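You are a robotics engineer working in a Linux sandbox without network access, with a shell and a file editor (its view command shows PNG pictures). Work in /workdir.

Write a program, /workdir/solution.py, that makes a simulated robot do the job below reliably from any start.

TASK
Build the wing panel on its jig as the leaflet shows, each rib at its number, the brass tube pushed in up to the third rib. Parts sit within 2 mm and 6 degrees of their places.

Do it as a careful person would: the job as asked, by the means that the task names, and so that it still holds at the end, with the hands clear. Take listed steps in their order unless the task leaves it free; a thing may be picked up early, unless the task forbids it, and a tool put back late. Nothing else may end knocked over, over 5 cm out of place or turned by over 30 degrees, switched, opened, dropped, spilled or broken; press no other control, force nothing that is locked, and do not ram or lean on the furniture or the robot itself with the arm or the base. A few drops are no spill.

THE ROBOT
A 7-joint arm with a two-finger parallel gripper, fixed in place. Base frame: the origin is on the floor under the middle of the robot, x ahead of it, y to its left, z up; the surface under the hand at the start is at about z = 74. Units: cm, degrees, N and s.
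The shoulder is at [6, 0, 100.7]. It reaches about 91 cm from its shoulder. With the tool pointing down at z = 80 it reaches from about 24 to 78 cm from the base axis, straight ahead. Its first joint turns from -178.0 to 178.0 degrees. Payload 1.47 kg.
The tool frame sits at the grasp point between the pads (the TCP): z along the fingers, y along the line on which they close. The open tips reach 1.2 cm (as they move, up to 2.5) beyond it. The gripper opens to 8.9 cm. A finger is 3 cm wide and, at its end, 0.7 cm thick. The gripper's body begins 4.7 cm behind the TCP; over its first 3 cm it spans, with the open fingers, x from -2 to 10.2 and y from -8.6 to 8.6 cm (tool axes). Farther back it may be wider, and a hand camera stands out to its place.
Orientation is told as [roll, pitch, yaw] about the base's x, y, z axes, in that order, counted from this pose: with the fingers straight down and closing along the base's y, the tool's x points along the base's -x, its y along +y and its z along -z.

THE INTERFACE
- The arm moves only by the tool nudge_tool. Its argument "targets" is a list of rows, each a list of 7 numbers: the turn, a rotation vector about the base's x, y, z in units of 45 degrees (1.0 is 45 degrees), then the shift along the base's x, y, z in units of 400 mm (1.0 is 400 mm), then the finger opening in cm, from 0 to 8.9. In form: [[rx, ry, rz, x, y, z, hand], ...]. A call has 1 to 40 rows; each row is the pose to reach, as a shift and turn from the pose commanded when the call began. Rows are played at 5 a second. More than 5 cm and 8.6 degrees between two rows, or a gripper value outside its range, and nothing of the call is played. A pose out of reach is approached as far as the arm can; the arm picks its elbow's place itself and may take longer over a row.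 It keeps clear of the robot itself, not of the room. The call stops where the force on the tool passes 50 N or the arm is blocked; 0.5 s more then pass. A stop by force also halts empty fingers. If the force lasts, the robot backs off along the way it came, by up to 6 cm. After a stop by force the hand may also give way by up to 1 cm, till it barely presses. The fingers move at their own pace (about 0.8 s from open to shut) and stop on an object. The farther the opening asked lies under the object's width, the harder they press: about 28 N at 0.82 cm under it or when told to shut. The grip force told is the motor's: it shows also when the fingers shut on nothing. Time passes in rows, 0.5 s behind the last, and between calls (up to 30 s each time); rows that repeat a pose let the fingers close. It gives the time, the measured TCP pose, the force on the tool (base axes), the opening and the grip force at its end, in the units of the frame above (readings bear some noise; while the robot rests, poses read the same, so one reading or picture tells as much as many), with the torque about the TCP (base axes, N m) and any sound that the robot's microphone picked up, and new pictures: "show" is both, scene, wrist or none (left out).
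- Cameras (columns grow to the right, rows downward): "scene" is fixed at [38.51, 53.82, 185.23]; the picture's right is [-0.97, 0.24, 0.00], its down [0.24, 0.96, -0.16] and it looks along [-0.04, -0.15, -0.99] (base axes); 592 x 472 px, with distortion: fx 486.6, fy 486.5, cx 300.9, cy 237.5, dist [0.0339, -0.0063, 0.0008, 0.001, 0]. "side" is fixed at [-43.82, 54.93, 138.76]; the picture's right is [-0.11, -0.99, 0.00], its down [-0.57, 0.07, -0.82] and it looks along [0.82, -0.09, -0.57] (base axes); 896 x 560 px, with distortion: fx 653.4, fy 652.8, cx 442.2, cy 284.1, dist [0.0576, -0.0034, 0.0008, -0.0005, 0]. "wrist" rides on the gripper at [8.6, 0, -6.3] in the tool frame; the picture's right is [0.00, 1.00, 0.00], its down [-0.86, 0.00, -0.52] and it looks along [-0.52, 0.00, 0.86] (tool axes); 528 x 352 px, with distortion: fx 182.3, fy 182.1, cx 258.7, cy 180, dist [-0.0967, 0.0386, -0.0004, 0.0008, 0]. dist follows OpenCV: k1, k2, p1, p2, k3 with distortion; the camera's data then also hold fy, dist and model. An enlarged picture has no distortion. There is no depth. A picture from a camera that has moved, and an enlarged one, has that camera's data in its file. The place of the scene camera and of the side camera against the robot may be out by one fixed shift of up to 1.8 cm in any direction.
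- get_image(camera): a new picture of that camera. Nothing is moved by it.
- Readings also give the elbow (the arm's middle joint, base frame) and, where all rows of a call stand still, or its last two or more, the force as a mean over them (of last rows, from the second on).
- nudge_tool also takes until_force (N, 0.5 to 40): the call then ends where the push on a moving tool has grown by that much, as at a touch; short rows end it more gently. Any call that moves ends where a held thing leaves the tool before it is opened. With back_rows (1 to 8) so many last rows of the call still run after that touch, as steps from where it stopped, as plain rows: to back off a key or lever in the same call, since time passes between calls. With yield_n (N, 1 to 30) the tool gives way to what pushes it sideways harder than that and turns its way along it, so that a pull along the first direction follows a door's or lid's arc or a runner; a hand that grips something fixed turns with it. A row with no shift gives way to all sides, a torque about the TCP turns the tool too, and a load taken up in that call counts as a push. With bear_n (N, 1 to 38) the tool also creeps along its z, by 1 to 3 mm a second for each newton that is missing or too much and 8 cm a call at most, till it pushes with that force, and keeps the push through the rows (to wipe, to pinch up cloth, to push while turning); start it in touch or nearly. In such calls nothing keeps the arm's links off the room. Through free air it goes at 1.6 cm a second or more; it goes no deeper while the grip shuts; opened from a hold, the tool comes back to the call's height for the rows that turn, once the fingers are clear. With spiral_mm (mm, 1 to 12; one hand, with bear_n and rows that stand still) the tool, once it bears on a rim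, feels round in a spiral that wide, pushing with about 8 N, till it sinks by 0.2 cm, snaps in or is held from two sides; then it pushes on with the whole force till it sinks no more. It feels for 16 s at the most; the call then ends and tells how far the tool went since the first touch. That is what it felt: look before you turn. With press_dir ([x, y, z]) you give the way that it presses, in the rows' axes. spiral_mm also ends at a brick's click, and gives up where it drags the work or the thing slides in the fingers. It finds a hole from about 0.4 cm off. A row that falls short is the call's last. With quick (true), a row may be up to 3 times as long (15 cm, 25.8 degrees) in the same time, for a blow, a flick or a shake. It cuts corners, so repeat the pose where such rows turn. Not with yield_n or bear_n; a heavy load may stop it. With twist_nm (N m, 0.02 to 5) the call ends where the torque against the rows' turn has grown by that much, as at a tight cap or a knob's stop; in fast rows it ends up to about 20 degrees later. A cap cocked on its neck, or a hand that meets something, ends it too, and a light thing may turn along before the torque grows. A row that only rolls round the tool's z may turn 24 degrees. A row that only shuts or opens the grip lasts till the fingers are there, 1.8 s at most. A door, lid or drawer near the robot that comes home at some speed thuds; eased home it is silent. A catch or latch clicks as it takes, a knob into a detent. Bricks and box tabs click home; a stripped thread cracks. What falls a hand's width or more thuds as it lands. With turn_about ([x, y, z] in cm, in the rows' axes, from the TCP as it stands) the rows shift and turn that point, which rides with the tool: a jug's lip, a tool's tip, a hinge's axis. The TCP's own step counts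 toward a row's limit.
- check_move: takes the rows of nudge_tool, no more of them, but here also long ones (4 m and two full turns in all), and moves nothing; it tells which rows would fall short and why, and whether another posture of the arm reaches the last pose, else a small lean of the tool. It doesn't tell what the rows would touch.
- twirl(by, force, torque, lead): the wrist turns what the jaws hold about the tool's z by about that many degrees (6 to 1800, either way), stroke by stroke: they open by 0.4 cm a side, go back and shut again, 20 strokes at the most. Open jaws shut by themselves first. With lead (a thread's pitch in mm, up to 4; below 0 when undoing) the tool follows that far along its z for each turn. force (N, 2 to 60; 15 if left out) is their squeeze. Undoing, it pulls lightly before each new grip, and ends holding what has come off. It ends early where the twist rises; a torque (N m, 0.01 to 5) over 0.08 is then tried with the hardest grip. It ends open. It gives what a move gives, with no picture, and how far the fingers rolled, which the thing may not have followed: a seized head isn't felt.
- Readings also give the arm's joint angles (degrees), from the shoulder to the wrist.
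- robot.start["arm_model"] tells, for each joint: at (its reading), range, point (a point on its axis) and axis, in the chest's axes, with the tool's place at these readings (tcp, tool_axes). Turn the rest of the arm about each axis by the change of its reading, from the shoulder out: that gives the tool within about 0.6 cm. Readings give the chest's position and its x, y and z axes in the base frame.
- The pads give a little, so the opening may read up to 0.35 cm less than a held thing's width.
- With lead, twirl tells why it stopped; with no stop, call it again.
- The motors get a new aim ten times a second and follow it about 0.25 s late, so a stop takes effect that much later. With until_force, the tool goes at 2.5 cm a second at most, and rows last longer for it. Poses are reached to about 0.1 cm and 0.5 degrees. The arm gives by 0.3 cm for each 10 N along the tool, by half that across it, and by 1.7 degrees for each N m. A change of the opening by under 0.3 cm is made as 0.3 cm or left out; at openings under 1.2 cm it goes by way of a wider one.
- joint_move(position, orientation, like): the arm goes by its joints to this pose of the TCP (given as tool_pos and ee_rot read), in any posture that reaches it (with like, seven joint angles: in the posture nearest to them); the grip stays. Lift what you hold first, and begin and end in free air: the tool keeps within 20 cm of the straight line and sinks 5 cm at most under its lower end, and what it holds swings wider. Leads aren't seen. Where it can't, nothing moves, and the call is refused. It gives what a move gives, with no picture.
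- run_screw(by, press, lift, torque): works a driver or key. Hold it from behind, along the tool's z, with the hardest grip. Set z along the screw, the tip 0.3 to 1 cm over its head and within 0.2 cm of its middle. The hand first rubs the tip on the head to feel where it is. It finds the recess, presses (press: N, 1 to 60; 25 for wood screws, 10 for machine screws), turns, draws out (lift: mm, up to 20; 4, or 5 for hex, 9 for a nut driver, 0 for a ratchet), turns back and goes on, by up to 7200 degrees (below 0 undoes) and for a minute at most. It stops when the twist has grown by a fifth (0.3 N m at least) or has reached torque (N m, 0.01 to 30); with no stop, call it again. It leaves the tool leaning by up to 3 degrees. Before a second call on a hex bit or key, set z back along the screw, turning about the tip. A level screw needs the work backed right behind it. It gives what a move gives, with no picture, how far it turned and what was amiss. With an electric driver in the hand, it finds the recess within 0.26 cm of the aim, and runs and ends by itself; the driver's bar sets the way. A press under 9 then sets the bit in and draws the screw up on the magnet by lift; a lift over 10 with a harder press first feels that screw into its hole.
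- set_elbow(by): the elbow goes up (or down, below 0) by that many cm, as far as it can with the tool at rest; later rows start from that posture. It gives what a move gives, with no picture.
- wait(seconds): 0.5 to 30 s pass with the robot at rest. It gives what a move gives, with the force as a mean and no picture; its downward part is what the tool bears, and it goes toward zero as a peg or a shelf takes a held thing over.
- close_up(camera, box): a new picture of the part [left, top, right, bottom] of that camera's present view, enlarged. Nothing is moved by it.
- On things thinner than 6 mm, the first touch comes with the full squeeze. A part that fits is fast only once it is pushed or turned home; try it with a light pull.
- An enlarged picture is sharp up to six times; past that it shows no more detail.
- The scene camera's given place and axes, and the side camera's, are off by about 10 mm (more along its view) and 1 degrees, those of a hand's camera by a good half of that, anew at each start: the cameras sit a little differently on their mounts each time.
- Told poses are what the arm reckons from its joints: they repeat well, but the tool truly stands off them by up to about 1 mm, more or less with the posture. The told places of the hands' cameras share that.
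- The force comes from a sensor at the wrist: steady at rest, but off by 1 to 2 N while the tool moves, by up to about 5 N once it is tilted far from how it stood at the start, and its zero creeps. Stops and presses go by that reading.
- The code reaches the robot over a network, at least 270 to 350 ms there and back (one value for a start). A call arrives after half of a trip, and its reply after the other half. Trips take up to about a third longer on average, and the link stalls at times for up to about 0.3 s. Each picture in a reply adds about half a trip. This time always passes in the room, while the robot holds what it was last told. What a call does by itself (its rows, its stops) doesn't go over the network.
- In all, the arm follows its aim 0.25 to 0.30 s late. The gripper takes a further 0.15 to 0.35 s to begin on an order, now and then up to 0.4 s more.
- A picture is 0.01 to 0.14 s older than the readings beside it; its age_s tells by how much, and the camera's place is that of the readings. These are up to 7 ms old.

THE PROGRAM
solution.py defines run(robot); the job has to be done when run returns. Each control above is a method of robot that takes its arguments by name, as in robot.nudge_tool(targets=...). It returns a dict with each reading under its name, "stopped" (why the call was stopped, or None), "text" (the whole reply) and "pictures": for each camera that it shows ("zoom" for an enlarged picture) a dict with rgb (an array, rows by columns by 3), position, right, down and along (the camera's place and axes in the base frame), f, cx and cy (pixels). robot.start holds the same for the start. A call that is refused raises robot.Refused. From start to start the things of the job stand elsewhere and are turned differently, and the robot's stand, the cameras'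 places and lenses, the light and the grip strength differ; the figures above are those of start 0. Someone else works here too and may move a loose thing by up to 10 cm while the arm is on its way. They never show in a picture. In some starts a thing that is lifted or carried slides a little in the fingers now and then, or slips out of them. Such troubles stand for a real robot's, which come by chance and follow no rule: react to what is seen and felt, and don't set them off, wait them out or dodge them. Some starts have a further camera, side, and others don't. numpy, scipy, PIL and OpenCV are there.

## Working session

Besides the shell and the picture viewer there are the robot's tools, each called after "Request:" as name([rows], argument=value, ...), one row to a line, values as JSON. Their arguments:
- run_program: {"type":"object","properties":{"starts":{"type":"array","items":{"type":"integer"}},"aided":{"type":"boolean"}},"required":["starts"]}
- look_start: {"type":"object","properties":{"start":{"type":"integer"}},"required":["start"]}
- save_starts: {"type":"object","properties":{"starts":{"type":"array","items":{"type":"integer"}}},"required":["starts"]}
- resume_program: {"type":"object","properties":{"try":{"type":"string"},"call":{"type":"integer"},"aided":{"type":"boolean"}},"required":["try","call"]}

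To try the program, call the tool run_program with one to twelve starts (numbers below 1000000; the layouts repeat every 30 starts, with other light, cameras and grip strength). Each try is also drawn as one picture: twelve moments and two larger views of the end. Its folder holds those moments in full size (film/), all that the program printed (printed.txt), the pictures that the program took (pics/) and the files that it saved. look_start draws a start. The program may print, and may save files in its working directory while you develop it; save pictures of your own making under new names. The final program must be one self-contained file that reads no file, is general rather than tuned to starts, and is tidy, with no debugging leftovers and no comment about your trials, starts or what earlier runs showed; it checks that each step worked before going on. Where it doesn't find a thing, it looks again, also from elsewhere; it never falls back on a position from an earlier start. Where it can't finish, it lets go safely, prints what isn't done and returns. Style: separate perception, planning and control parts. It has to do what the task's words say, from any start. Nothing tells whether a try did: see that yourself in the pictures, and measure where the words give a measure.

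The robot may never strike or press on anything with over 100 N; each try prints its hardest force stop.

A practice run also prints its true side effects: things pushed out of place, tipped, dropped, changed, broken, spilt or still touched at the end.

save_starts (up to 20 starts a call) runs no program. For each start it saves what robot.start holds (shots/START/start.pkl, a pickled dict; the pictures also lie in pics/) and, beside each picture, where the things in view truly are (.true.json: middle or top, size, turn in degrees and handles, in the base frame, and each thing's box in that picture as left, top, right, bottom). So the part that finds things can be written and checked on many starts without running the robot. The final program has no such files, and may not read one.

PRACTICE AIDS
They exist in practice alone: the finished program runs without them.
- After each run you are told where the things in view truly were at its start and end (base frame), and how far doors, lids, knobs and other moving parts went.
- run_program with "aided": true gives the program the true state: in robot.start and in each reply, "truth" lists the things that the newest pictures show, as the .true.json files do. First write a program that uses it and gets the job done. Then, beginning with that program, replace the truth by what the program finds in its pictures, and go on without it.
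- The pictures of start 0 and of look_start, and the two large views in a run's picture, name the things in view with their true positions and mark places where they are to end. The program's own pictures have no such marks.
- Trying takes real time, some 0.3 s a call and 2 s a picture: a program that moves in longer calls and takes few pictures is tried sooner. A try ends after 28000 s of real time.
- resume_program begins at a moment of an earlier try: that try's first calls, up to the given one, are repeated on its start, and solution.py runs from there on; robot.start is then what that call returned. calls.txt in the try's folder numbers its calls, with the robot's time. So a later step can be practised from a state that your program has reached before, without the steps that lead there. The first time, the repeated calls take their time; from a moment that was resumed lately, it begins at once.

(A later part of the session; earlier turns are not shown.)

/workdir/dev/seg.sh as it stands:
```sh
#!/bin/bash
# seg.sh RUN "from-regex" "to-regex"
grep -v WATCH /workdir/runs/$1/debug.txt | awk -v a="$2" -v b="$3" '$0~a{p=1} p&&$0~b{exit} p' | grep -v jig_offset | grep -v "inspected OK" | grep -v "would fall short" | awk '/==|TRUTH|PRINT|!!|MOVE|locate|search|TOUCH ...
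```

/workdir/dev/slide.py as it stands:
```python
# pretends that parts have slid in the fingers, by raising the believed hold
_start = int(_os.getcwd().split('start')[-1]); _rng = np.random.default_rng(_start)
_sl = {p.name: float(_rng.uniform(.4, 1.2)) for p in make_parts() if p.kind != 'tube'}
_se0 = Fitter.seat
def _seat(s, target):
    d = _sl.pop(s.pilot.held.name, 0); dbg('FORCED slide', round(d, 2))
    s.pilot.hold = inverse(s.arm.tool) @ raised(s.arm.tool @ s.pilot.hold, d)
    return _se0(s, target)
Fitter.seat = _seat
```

```bash
cd /workdir
for r in 65 67; do echo "-- $r"; W=140 dev/seg.sh 024_start$r "lower spar step 1" "zzz" | grep -v "TRUTH \(sighted\|gripped\|exam\|in hand\)\|TOUCH" | grep -v "step 1 " | sed -E 's/ from .*grip/ grip/' | awk '{printf "%s; ", $0} END{print ""}' | sed -E 's/; \[[0-9]+\] SLOTTED/ S/g; s/; \[[0-9]+\] FORCED slide/ slide/g; s/ grip [^;]* op [0-9.]+//g; s/; /\n/g' | head -70; done
```

```text
-- 65
[61] MOVE lower spar seat slide 0.44 S True
[101] MOVE rib W1 seat slide 0.81 S True
[134] MOVE rib W2 seat slide 0.7 S True
[167] MOVE rib W3 seat slide 0.58 S True
[200] MOVE rib W4 seat slide 1.15 S True
[233] MOVE rib W5 seat slide 0.88 S True
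[266] MOVE rib W6 seat slide 0.62 S True
[299] MOVE rib W7 seat slide 0.43 S True
[332] MOVE rib W8 seat slide 0.52 S True
[391] == servo mount step 2 clock 754.3 joints [18. 11. 40. 119. -9. 52. -103.]
[392] MOVE servo mount seat slide 0.41 S True
[424] MOVE servo seat slide 0.65 S False
[530] PRINT servo: it did not go in S False
[564] == servo step 2 clock 1056.2 joints [6. -1. 18. 151. 1. 30. -112.]
[571] fit#95 locate servo guess [33. -10. 2.1 0. 0.4 -0.3] -> [33. -10. 1.4 0.3 0.1 -0.3] t 7.9
[598] TRUTH inspected BAD rib W4 [-0.07 0.03 0.09] tilt 3 yaw -46.0 ft [78.1, 81.3] at [-2.2 6.1 4.3]
[598] TRUTH inspected BAD rib W5 [-0.09 0.01 0.08] tilt 3 yaw -48.0 ft [78.1, 81.3] at [2.5 5.7 4.3]
[598] TRUTH inspected BAD servo mount [-0.05 0.04 0.01] tilt 3 yaw -45.0 ft [78.8, 80.0] at [0.2 5.4 4.]
[605] TRUTH inspected BAD servo mount [-0.04 0.06 0.05] tilt 3 yaw -45.0 ft [78.8, 80.0] at [0.2 5.4 4.]
[611] TRUTH inspected BAD rib W5 [-0.08 0.02 0.12] tilt 3 yaw -48.0 ft [78.1, 81.3] at [2.5 5.7 4.3]
[617] TRUTH inspected BAD rib W4 [0.23 0.38 0.47] tilt 3 yaw -46.0 ft [78.1, 81.3] at [-2.2 6.1 4.3]
[617] == servo mount step 3 clock 1156.9 joints [40. 51. 55. 71. -40. 92. 3.]
[618] MOVE servo mount lay to [33. -15. 0.6 0. -0.1 -0.]
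[645] fit#129 locate servo mount guess [33. -15. 0.6 -0.1 -0.3 -0.] -> [32.9 -15. 0.7 -0.3 -0.1 -0.] t 6.8
[645] == rib W5 step 2 clock 1212.7 joints [20. -18. 1. 157. 0. 40. 65.]
[672] == rib W5 step 3 clock 1260.2 joints [9. 13. 48. 119. -12. 53. -100.]
[673] MOVE rib W5 lay to [25.5 2. 0.6 0. 0. 0.]
[685] !! stopped in row 11: the held thing left the tool
the commanded pose is now the measured one
[685] PRINT rib W5: it slipped out of the fingers
[685] == rib W4 step 2 clock 1288.6 joints [18. 15. 22. 118. -8. 51. -1.]
[691] fit#148 locate rib W5 guess [25.5 1.9 0. 0.2 -0.1 -0.] -> [23.4 2. 0.1 0.1 44.6 -0.5] t 7.3
[718] == rib W4 step 3 clock 1349.0 joints [-1. 16. 60. 119. -18. 54. -96.]
[719] MOVE rib W4 lay to [30.7 2. 0.6 0. 0. 0.]
[745] fit#168 locate rib W4 guess [30.6 2. 0.3 -0.3 0.3 0.3] -> [30.7 2.3 0.6 -0.4 0.4 0.2] t 2.0
[745] == rib W4 step 4 clock 1406.2 joints [19. 15. 14. 119. -4. 47. 81.]
[772] == rib W4 step 5 clock 1448.1 joints [-8. 21. 68. 119. -24. 55. -92.]
[773] MOVE rib W4 seat slide 0
[798] == rib W5 step 4 clock 1498.9 joints [44. 47. 46. 73. -33. 88. -0.]
[799] MOVE rib W5 lay to [25.5 2. 0.6 0. 0. 0.]
[825] fit#192 locate rib W5 guess [25.5 2.1 0.5 0.2 -0.2 0.3] -> [25.5 2.1 0.6 -0. -0.1 0.1] t 1.3
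[825] == rib W5 step 5 clock 1549.7 joints [8. 14. 31. 122. -10. 47. 90.]
[826] MOVE rib W5 seat slide 0
[838] !! stopped in row 4: the held thing left the tool
the commanded pose is now the measured one
[838] PRINT rib W5: it slipped out of the fingers
[838] == rib W5 step 6 clock 1572.3 joints [-6. 18. 47. 122. -18. 48. 7.]
[844] fit#194 locate rib W5 guess [25.5 2.1 0. 0.1 -0.2 -0.] -> [25.5 2.1 0.7 -0.4 0.5 -0.1] t 6.7
[871] == rib W5 step 7 clock 1633.4 joints [-16. 38. 83. 116. -43. 65. -79.]
[872] MOVE rib W5 seat slide 0
[899] == servo mount step 4 clock 1686.5 joints [32. 47. 56. 80. -39. 88. 1.]
[900] MOVE servo mount seat slide 0
[926] == servo step 3 clock 1738.1 joints [35. 47. 54. 79. -38. 88. 2.]
[927] MOVE servo seat slide 0
[954] MOVE rear stringer seat slide 0.42 S True
[993] MOVE front stringer seat slide 1.16 S True
[1030] MOVE upper spar seat slide 0.8 S False S True
[1076] MOVE joiner tube thread to [-14.2 1.7 3.7 0. 0. 0.]
[1092] BUTT -0.165
[1098] HOLE [1.1 -0.02 0.07]
[1101] HOLE [0.82 -0.04 -0.03]
[1104] HOLE [0.47 0. 0.01]
[1120] == joiner tube step 2 clock 2073.1 joints [50. 49. 49. 90. -41. 61. -25.]
[1148] TRUTH inspected BAD rib W1 [0.01 0.01 0.07] tilt 6 yaw -45.0 ft [78.1, 80.5] at [-15.6 7.2 3.9]
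[1155] TRUTH inspected BAD rib W1 [-0.01 0.03 0.05] tilt 6 yaw -45.0 ft [78.1, 80.5] at [-15.6 7.2 3.9]
[1155] == rib W1 step 2 clock 2137.1 joints [54. 44. 41. 76. -29. 70. 6.]
[1156] MOVE rib W1 straighten to [-15.8 3.3 2.6 0. 0. 0.]
[1174] == joiner tube step 3 clock 2168.3 joints [53. 44. 42. 77. -29. 70. 6.]
[1201] == joiner tube step 4 clock 2208.5 joints [-4. 18. 64. 118. -20. 55. -94.]
[1206] BUTT -0.011
-- 67
[55] MOVE lower spar seat slide 0.73 S True
[94] MOVE rib W1 seat slide 0.5 S True
[127] MOVE rib W2 seat slide 0.81 S True
[158] MOVE rib W3 seat slide 0.64 S True
[189] MOVE rib W4 seat slide 0.88 S True
[222] MOVE rib W5 seat slide 0.75 S True
[253] MOVE rib W6 seat slide 0.65 S True
[286] MOVE rib W7 seat slide 0.68 S True
[319] MOVE rib W8 seat slide 0.47 S True
[378] == servo mount step 2 clock 682.1 joints [7. 21. 40. 109. -16. 56. -110.]
[379] MOVE servo mount seat slide 1.13 S True
[410] TRUTH inspected BAD servo mount [-0.01 0.2 0.2] tilt 10 yaw -45.0 ft [78.5, 80.5] at [-0.1 5.6 4.2]
[410] == servo mount step 3 clock 743.5 joints [42. 39. 27. 79. -23. 81. -18.]
[411] MOVE servo mount seat slide 0 S False S True
[476] == servo step 2 clock 851.5 joints [4. 23. 44. 108. -19. 56. -108.]
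[477] MOVE servo seat slide 0.58 S False S True
[516] MOVE rear stringer seat slide 0.41
[530] !! stopped in row 1: the held thing left the tool
the commanded pose is now the measured one
[530] PRINT rear stringer: it slipped out of the fingers
[530] == rear stringer step 2 clock 951.0 joints [13. 4. 40. 135. -4. 42. -79.]
[536] fit#123 locate rear stringer guess [0. -5.8 0.3 0.2 0.1 -0.4] -> [0.1 -5.9 1.5 0. 0.2 -1.1] t 8.1
[563] == rear stringer step 3 clock 1009.9 joints [-14. 36. 68. 107. -38. 63. -96.]
[564] MOVE rear stringer seat slide 0
[598] MOVE front stringer seat slide 1.05 S True
[635] TRUTH inspected BAD front stringer [0.01 0.22 0.11] tilt 0 yaw -45.0 ft [79.6, 80.1] at [-0.1 0.4 4.5]
[635] == front stringer step 2 clock 1140.0 joints [11. 32. 40. 94. -19. 78. 12.]
[636] MOVE front stringer seat slide 0
[696] == upper spar step 2 clock 1239.0 joints [-16. 38. 71. 108. -41. 64. -94.]
[697] MOVE upper spar seat slide 1.08 S False
[756] PRINT upper spar: it did not go in
[763] == upper spar step 3 clock 1359.2 joints [-41. 30. 52. 126. -36. 40. -99.]
[770] fit#207 locate upper spar guess [33. -10. 2. -0. -0.4 -0.] -> [33.1 -10.1 0.4 0. 0.5 -0.3] t 4.9
[799] == upper spar step 4 clock 1424.2 joints [10. 20. 38. 109. -15. 55. -111.]
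[800] MOVE upper spar lay to [0. -12.2 1.5 0. 0. 0.]
[826] fit#236 locate upper spar guess [0. -12.1 1.7 -0. -0.2 -0.] -> [-0.2 -12.2 1.6 -0. -0.1 -0.1] t 1.3
[826] == upper spar step 5 clock 1481.5 joints [-10. -28. 65. 142. 31. 55. 78.]
[827] MOVE upper spar seat slide 0
[862] MOVE joiner tube thread to [-14.2 1.7 3.7 0. 0. 0.]
[878] BUTT 0.082
[884] HOLE [1.11 0.05 -0.11]
[887] HOLE [0.77 0.04 0.03]
[890] HOLE [0.48 -0.1 -0.07]
[906] == joiner tube step 2 clock 1618.4 joints [44. 41. 39. 96. -30. 54. -40.]
[934] TRUTH inspected BAD rib W2 [-0.02 0.11 0.2] tilt 4 yaw -45.0 ft [78.1, 80.5] at [-11.2 6.9 4.]
[941] TRUTH inspected BAD rib W2 [-0.01 0.11 0.19] tilt 4 yaw -45.0 ft [78.1, 80.5] at [-11.2 6.9 4.]
[941] == rib W2 step 2 clock 1685.7 joints [57. 53. 26. 54. -24. 92. -12.]
[942] MOVE rib W2 straighten to [-11.2 3.3 2.6 0. 0. 0.]
[960] == joiner tube step 3 clock 1716.8 joints [56. 53. 28. 54. -25. 92. -11.]
[987] == joiner tube step 4 clock 1757.2 joints [2. 23. 47. 108. -20. 57. -108.]
[992] BUTT 0.013
[1033] TRUTH inspected BAD front stringer [-0.01 0.13 0.1] tilt 0 yaw -45.0 ft [79.6, 80.1] at [0.1 0.3 4.5]
[1046] PRINT undone: []
```

```bash
cd /workdir; wc -l src/*; cat build.sh; ls dev runs | head -150
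```

```text
    32 src/00_head.py
   218 src/10_geometry.py
   189 src/20_kit.py
   238 src/30_track.py
   328 src/35_find.py
   528 src/50_plan.py
   212 src/60_control.py
   173 src/70_scout.py
   322 src/80_job.py
  2240 total
#!/bin/bash
cd /workdir; cat src/*.py > dev/lib.py; cat dev/lib.py "$@" > solution.py
dev:
aid.py
an.py
ba0.py
base.py
bench.py
drop.py
drops.txt
e1.py
e2.py
e3.py
ed.py
full.py
fv.py
he0.npy
hook.py
lib.py
lib_old.py
mont.py
plan_test.py
seg.sh
sh.sh
slide.py
src_014
src_020
stat.py
t1.py
t2.py
t3.py
t4.py
t5.py
t6.py
t7.py
t8.py
t9.py
u1.py
u10.py
u11.py
u2.py
u3.py
u4.py
u5.py
u6.py
u7.py
u8.py
u9.py
viz.py

runs:
002_start0
003_start0
004_start0
005_start0
006_start0
007_start0
008_start4
009_start4
010_start4
011_start4
012_start0
013_start0
013_start1
014_start1
014_start2
014_start3
014_start6
014_start8
014_start9
015_start0
015_start3
016_start3
017_start3
018_start3
019_start30
019_start31
019_start32
019_start33
019_start34
019_start35
020_start30
020_start31
020_start32
020_start33
020_start34
020_start35
021_start0
021_start1
021_start3
021_start4
021_start8
021_start9
022_start1
022_start4
023_start60
023_start61
023_start62
023_start63
023_start64
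023_start66
023_start68
023_start69
024_start65
024_start67
```

```bash
cd /workdir; cat src/80_job.py
```

```text
# ======================================================================================
# Handling
# ======================================================================================

# From how far a part is brought slowly to its seat.
RUN_UP = {"rib": 1.2, "mount": 2.2, "servo": 1.9, "spar": 1.3, "stringer": 1.3}
MOST_SLIDE = 1.1        # a part may have slid down this far in the fingers
MOST_PROBES = 18
BUTT = np.array([JIG.least[0], SPAR_LINE + TUBE_HOLE[0], 1.2])      # the spot that is touched to gauge x


class Fitter:
    """Picks parts up and sets them down."""

    def __init__(self, pilot, parts):
        self.pilot, self.parts = pilot, parts
        self.arm, self.planner = pilot.arm, pilot.planner
        self.biases = {}            # for each kind of part, where its seat was felt, against where it was seen
        self.regrips = 0            # how often the tube was put back for not being in line

    # ---------------------------------------------------------------- taking hold

    def sight_closely(self, part):
        """Measures a part from right over it."""
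        level = np.abs(part.pose[2, :3]) < 0.7
        spread = np.r_[np.where(level, 0.15, 0.04), (2, 2, 2) if part.kind in SMALL else (0.2, 0.2, 0.3)]
        if part.kind == "rib":
            spread[1] = 0.05
        fit = fit_part(self.pilot.near_views(part, part.pose), part, part.pose, spread, surroundings(self.parts, part))
        if fit.match < 0.35 or displacement(part, fit.pose, part.pose) > 0.7:
            part.trace, part.pose = part.pose, None
            raise Trouble("it is no longer where it was")
        part.trace = part.pose = fit.pose

    def reach_for(self, move):
        """Brings the fingers down to the part."""
        arm, part = self.arm, move.part
        self.pilot.travel(move.grasp.tool(part.pose))
        if move.action != "straighten":
            self.sight_closely(part)
        tool = move.grasp.tool(part.pose)
        arm.set_fingers(move.opening)
        arm.follow([raised(drawn_back(tool, 3.2), max(0.0, arm.aim[2, 3] - tool[2, 3] - 3.2))], 2.0, rest=0)
        arm.settle(drawn_back(tool, 3.2))
        if arm.follow([drawn_back(tool, 0.5 * move.grasp.shallow)], 0.35, guard=4) and move.grasp.shallow:
            met = not arm.follow([drawn_back(tool, -0.6)], 0.1, guard=3)
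            arm.follow([drawn_back(arm.aim, 0.06 if met else 0.5)], 0.1)
        if arm.tool[2, 3] > tool[2, 3] + 0.3:
            arm.follow([drawn_back(arm.aim, 3.2)], 1.0)
            part.pose = None
            raise Trouble("the fingers met something")

    def grip(self, move):
        arm, pilot, part, grasp = self.arm, self.pilot, move.part, move.grasp
        arm.set_fingers(max(0.0, grasp.width - 1.5))
        if abs(arm.width - grasp.width) > 0.15 + 0.2 * grasp.width:
            arm.set_fingers(move.opening)
            arm.follow([drawn_back(arm.aim, 3.2)], 1.0)
            part.pose = None
            raise Trouble("the fingers missed it")
        pilot.held, pilot.hold = part, squared(inverse(arm.tool) @ grasp.gripped(part.pose), inverse(grasp.grip))
        part.pose, part.visited, part.done = None, (*part.visited, part.pose), False

    def let_go(self):
        pilot, part = self.pilot, self.pilot.held
        opening, _ = self.planner.widest_opening(part, raised(self.arm.tool, 0.3), self.arm.width, (1.0, 0.7, 0.45))
        part.trace = part.pose = nearest_twin(part, self.arm.tool @ pilot.hold)
        pilot.held = None
        self.arm.set_fingers(opening)

    # ---------------------------------------------------------------- setting down

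    def feel(self, goal, run_up, guard):
        """Goes down to the goal and on, till it touches. Returns how far the tool fell short of the goal,
        and the sideways push on it."""
        arm = self.arm
        if not arm.is_holding:
            raise Slip("the fingers are empty")
        arm.settle(raised(goal, run_up))
        before = arm.force
        arm.follow([raised(goal, -1)], 0.15, guard=guard)
        return arm.tool[2, 3] - goal[2, 3], (arm.force - before)[:2]

    def is_slotted(self, guard):
        """Whether the held part, lifted a little, meets a wall on both sides. If so it is in its slot,
        though higher than reckoned since it has slid in the fingers, and it is set down again."""
        arm, lifted = self.arm, raised(self.arm.aim, 0.25)
        arm.follow([lifted], rest=0)
        if any(arm.follow([lifted @ shift(y=side)], 0.07, guard=3) for side in (0.35, -0.35)):
            return False
        arm.follow([lifted], 0.1, rest=0)
        arm.follow([raised(lifted, -1)], 0.15, guard=guard)
        return True

    def feel_into(self, place, run_up, guard, first, span):
        """Lowers the held part to the place, trying beside it where it doesn't go in. Returns
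        how far beside it the place was found, or None."""
        felt, height = [], run_up + MOST_SLIDE
        while len(felt) < MOST_PROBES and (probe := next_probe(felt, first, span)) is not None:
            goal = shift(*probe) @ place @ inverse(self.pilot.hold)
            short, push = self.feel(goal, height, guard)
            is_deepest = all(short < other - 0.15 for _, other, _ in felt)
            if short < 0.33 or (is_deepest and self.is_slotted(guard)):
                return probe + 0.03 * np.clip(push, -2, 2)
            felt.append((probe, short, push))
            height = max(run_up, 0.6 + max(other for _, other, _ in felt))
            self.arm.follow([raised(goal, height)], 0.6, rest=0)
        return None

    def seat(self, target):
        pilot, part = self.pilot, self.pilot.held
        pilot.travel(raised(target, RUN_UP[part.kind] + MOST_SLIDE) @ inverse(pilot.hold))
        span = (0 if is_free_to_slide(part) else 4, 4)
        bias = self.biases.get(part.kind, np.zeros(2)) * np.sign(span)
        found = self.feel_into(pilot.jig_offset() @ target, RUN_UP[part.kind], 6, bias, span)
        if found is None:
            raise Trouble("it did not go in")
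        self.biases[part.kind] = np.clip((bias + found) / 2, -0.1, 0.1)
        self.let_go()

    def lay(self, target):
        goal = target @ inverse(self.pilot.hold)
        self.pilot.travel(raised(goal, 1.5 + MOST_SLIDE))
        if self.feel_into(target, 1.5, 4, np.zeros(2), (2, 0)) is None:
            self.feel(goal, self.arm.aim[2, 3] - goal[2, 3], 4)
        self.let_go()

    def unload(self):
        """Lays down what is in the fingers: on a proper rest if it can, else on the open mat, else right below."""
        pilot, part, arm = self.pilot, self.pilot.held, self.arm
        frame = arm.tool @ pilot.hold
        with contextlib.suppress(Trouble):
            if part.kind == "tube" and displacement(part, frame, part.seat) < 10:
                arm.follow([shift(x=min(0.0, station(0) - 1 - carry(frame, part.shape.most)[0])) @ arm.aim], 0.5)
            self.lay(self.planner.way_out(part, frame, pilot.hold, arm.width))
        if pilot.held and arm.is_holding:
            with contextlib.suppress(Trouble):
                arm.follow([raised(arm.aim, TABLE_Z - arm.aim[2, 3])], 0.3, guard=4)
            self.let_go()

    # ---------------------------------------------------------------- the tube

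    def butt(self, tool):
        """Touches the jig's side with the tube's tip, or with the shut fingers. Returns how much sooner
        than at that pose of the tool it is met."""
        arm, before = self.arm, shift(x=-0.7) @ tool
        self.pilot.travel(before)
        if not self.pilot.held:
            arm.set_fingers(0)
        if not arm.follow([before], 0.4, guard=4):
            raise Trouble("the fingers met something")
        arm.follow([shift(x=0.5) @ tool], 0.06, guard=3)
        short = tool[0, 3] - arm.tool[0, 3]
        arm.follow([shift(x=-0.7) @ arm.aim], 0.3, rest=0)
        if abs(short) > 0.42:
            raise Trouble("the jig's side was not where it should be")
        return short

    def thread(self, target):
        """Feeds the tube through W1 and W2 by sight. If it rubs, the ribs tilt and drag the rods along."""
        pilot, arm, tube, rib = self.pilot, self.arm, self.pilot.held, self.parts[1]
        half = tube.shape.most[0]
        pilot.hold = self.planner.rolled(pilot.hold, shift(BUTT[0] - 0.7 - half, BUTT[1], SAFE_HEIGHT))
        pilot.hold = pilot.hold @ shift(x=self.butt(shift(*BUTT) @ shift(x=-half) @ inverse(pilot.hold)))
        tip, hole = carry(pilot.hold, (half, 0, 0)), carry(rib.seat, (0, *TUBE_HOLE))
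        for x in (BUTT[0] - 0.7, hole[0] - 2.5):
            arm.follow([shift(x - half, *hole[1:]) @ inverse(pilot.hold)], 0.6)
        for distance in (1.1, 0.8, 0.5):
            arm.steer(tip, hole - (distance, 0, 0), 3)
            view = pilot.eye.close(hole, 0.5)
            offset = hole_offset(view, rib, tube, view.tool @ pilot.hold)
            if (offset is None or np.abs(offset[1:]).max() > 0.3) and self.regrips < 2:
                self.regrips += 1
                raise Trouble("it is not in line with the hole")
            if offset is not None:
                change = (carry(arm.tool, tip) + offset - hole) * (0, 1, 1)
                hole += change
                arm.follow([shift(*change) @ arm.aim], rest=0)
        if not arm.steer(tip, (target[0, 3] + half, *hole[1:]), 3):
            raise Trouble("it did not go through the holes")
        self.let_go()

    def push_home(self, tube):
        """Pushes the tube's end with the shut fingers, by measure: a push up to a stop would tilt W3."""
        def pushing(spot):
            return pinch(spot - np.array([FINGER_WIDTH / 2, 0, 0.5]), hand(180), 0).grip

        arm = self.arm
        short = self.butt(pushing(BUTT + (0, 2.9, 0)))
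        goal = shift(x=-short - 0.04) @ pushing(landmarks(tube, tube.seat)[0])
        behind = shift(x=tube.pose[0, 3] - tube.seat[0, 3] - 0.7) @ goal
        arm.follow([shift(x=min(0.0, behind[0, 3] - arm.aim[0, 3])) @ arm.aim, behind], 0.5)
        arm.steer((0, 0, 0), goal[:3, 3], 3)
        arm.follow([shift(x=-1) @ arm.aim], 0.5)

    # ---------------------------------------------------------------- whole moves

    def shove(self, move):
        arm, part = self.arm, move.part
        way = (landmarks(part, move.target) - landmarks(part, part.pose))[1] * (1, 1, 0)
        arm.follow([shift(*way) @ arm.aim], 0.4, guard=6)
        arm.follow([shift(*-0.3 * unit(way)) @ arm.aim], 0.3, rest=0)
        part.trace = move.target

    def carry_out(self, move):
        self.reach_for(move)
        if move.action == "shove":
            return self.shove(move)
        self.grip(move)
        if move.action == "straighten":
            self.arm.follow([raised(self.arm.aim, -0.5)], 0.1, guard=4)
            return self.let_go()
        self.arm.follow([raised(self.arm.aim, 1.2)], 0.4, rest=0)
        return {"seat": self.seat, "thread": self.thread, "lay": self.lay}[move.action](move.target)


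# ======================================================================================
# The job
# ======================================================================================

STEPS_PER_PART = 30


class Job:
    def __init__(self, robot):
        self.parts = make_parts()
        self.pilot = Pilot(robot, self.parts)
        self.scout = Scout(robot, self.pilot, self.parts)
        self.fitter = Fitter(self.pilot, self.parts)
        self.steps, self.failures = Counter(), Counter()
        self.tries = []             # the latest moves, each with the pose that its part had
        self.shaken = False         # whether something may have upset what is already seated

    def next_part(self):
        """The first part that isn't in place; but what lies astray on the jig is taken off before it."""
        undone = [part for part in self.parts if not part.done]
        return next(itertools.chain(filter(is_astray, reversed(undone)), undone), None)

    def next_move(self, part):
        """The best move that the arm can make, but none like those that have left their part where it was."""
        self.tries = [(move, before) for move, before in self.tries if is_within(move.part, before, 0.8, 15)]
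        fresh = (move for move in self.pilot.planner.moves(part) if not any(is_alike(move, old) for old, _ in self.tries))
        for move in filter(self.pilot.can_do, itertools.islice(fresh, 40)):
            self.tries.append((move, move.part.pose))
            return move
        self.tries, part.trace, part.pose = [], part.pose, None
        raise Trouble("no way was found to take hold of it")

    def advance(self, part):
        """Takes one step toward seating the part, and looks at what came of it."""
        self.pilot.unwind()
        for lost in self.parts:
            if lost.pose is None and (lost is part or lost.trace is not None):
                self.scout.find(lost)
        if self.shaken:
            self.scout.review()
            self.shaken = False
        elif is_threaded(part):
            self.fitter.push_home(part)
            self.scout.inspect([part])
        else:
            self.make(self.next_move(part))

    def make(self, move):
        part = move.part
        self.shaken = move.action in ("straighten", "thread") or part.done or is_astray(part)
        self.fitter.carry_out(move)
        if move.action in ("lay", "shove"):
            self.scout.find(part)
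        elif move.action != "thread":
            self.scout.inspect([part])
            self.shaken |= part is self.scout.of_kind("rib")[-1]

    def recover(self, part, trouble):
        """Empties the hand after a trouble, and forgets the poses that are now in doubt."""
        pilot, held = self.pilot, self.pilot.held
        print(f"{part.name}: {trouble}")
        self.failures[part] += not isinstance(trouble, Slip)
        if held:
            if not isinstance(trouble, Slip):
                self.tries = self.tries[:-1]
                self.fitter.unload()
            frame = pilot.arm.tool @ pilot.hold
            if pilot.held:
                held.trace = laid(held, pose(axes=frame[:3, :3]), *landmarks(held, frame)[1, :2])
            pilot.held, held.pose, self.shaken = None, None, True
        elif self.failures[part] % 3 == 0:
            for other in pilot.planner.unplaced(part):
                if other.kind in SMALL:
                    other.trace, other.pose = other.pose, None

    def build(self):
        self.scout.sight_jig()
        self.scout.calibrate()
        self.scout.survey()
        while part := self.next_part():
            self.steps[part] += 1
            if self.steps[part] > STEPS_PER_PART:
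                raise Trouble(f"the {part.name} could not be fitted")
            try:
                self.advance(part)
            except Trouble as trouble:
                self.recover(part, trouble)
            if all(part.done for part in self.parts):
                self.scout.review()

    def withdraw(self):
        if self.pilot.held:
            self.fitter.unload()
        if self.pilot.planner.shoulder is not None:
            self.pilot.travel(self.pilot.planner.clear_pose())


def run(robot):
    job = Job(robot)
    for step in (job.build, job.withdraw):
        try:
            step()
        except Trouble as trouble:
            print(f"Stopped: {trouble}.")
    undone = [part.name for part in job.parts if not part.done]
    print("Not in place: " + ", ".join(undone) if undone else "The wing panel is built.")
```

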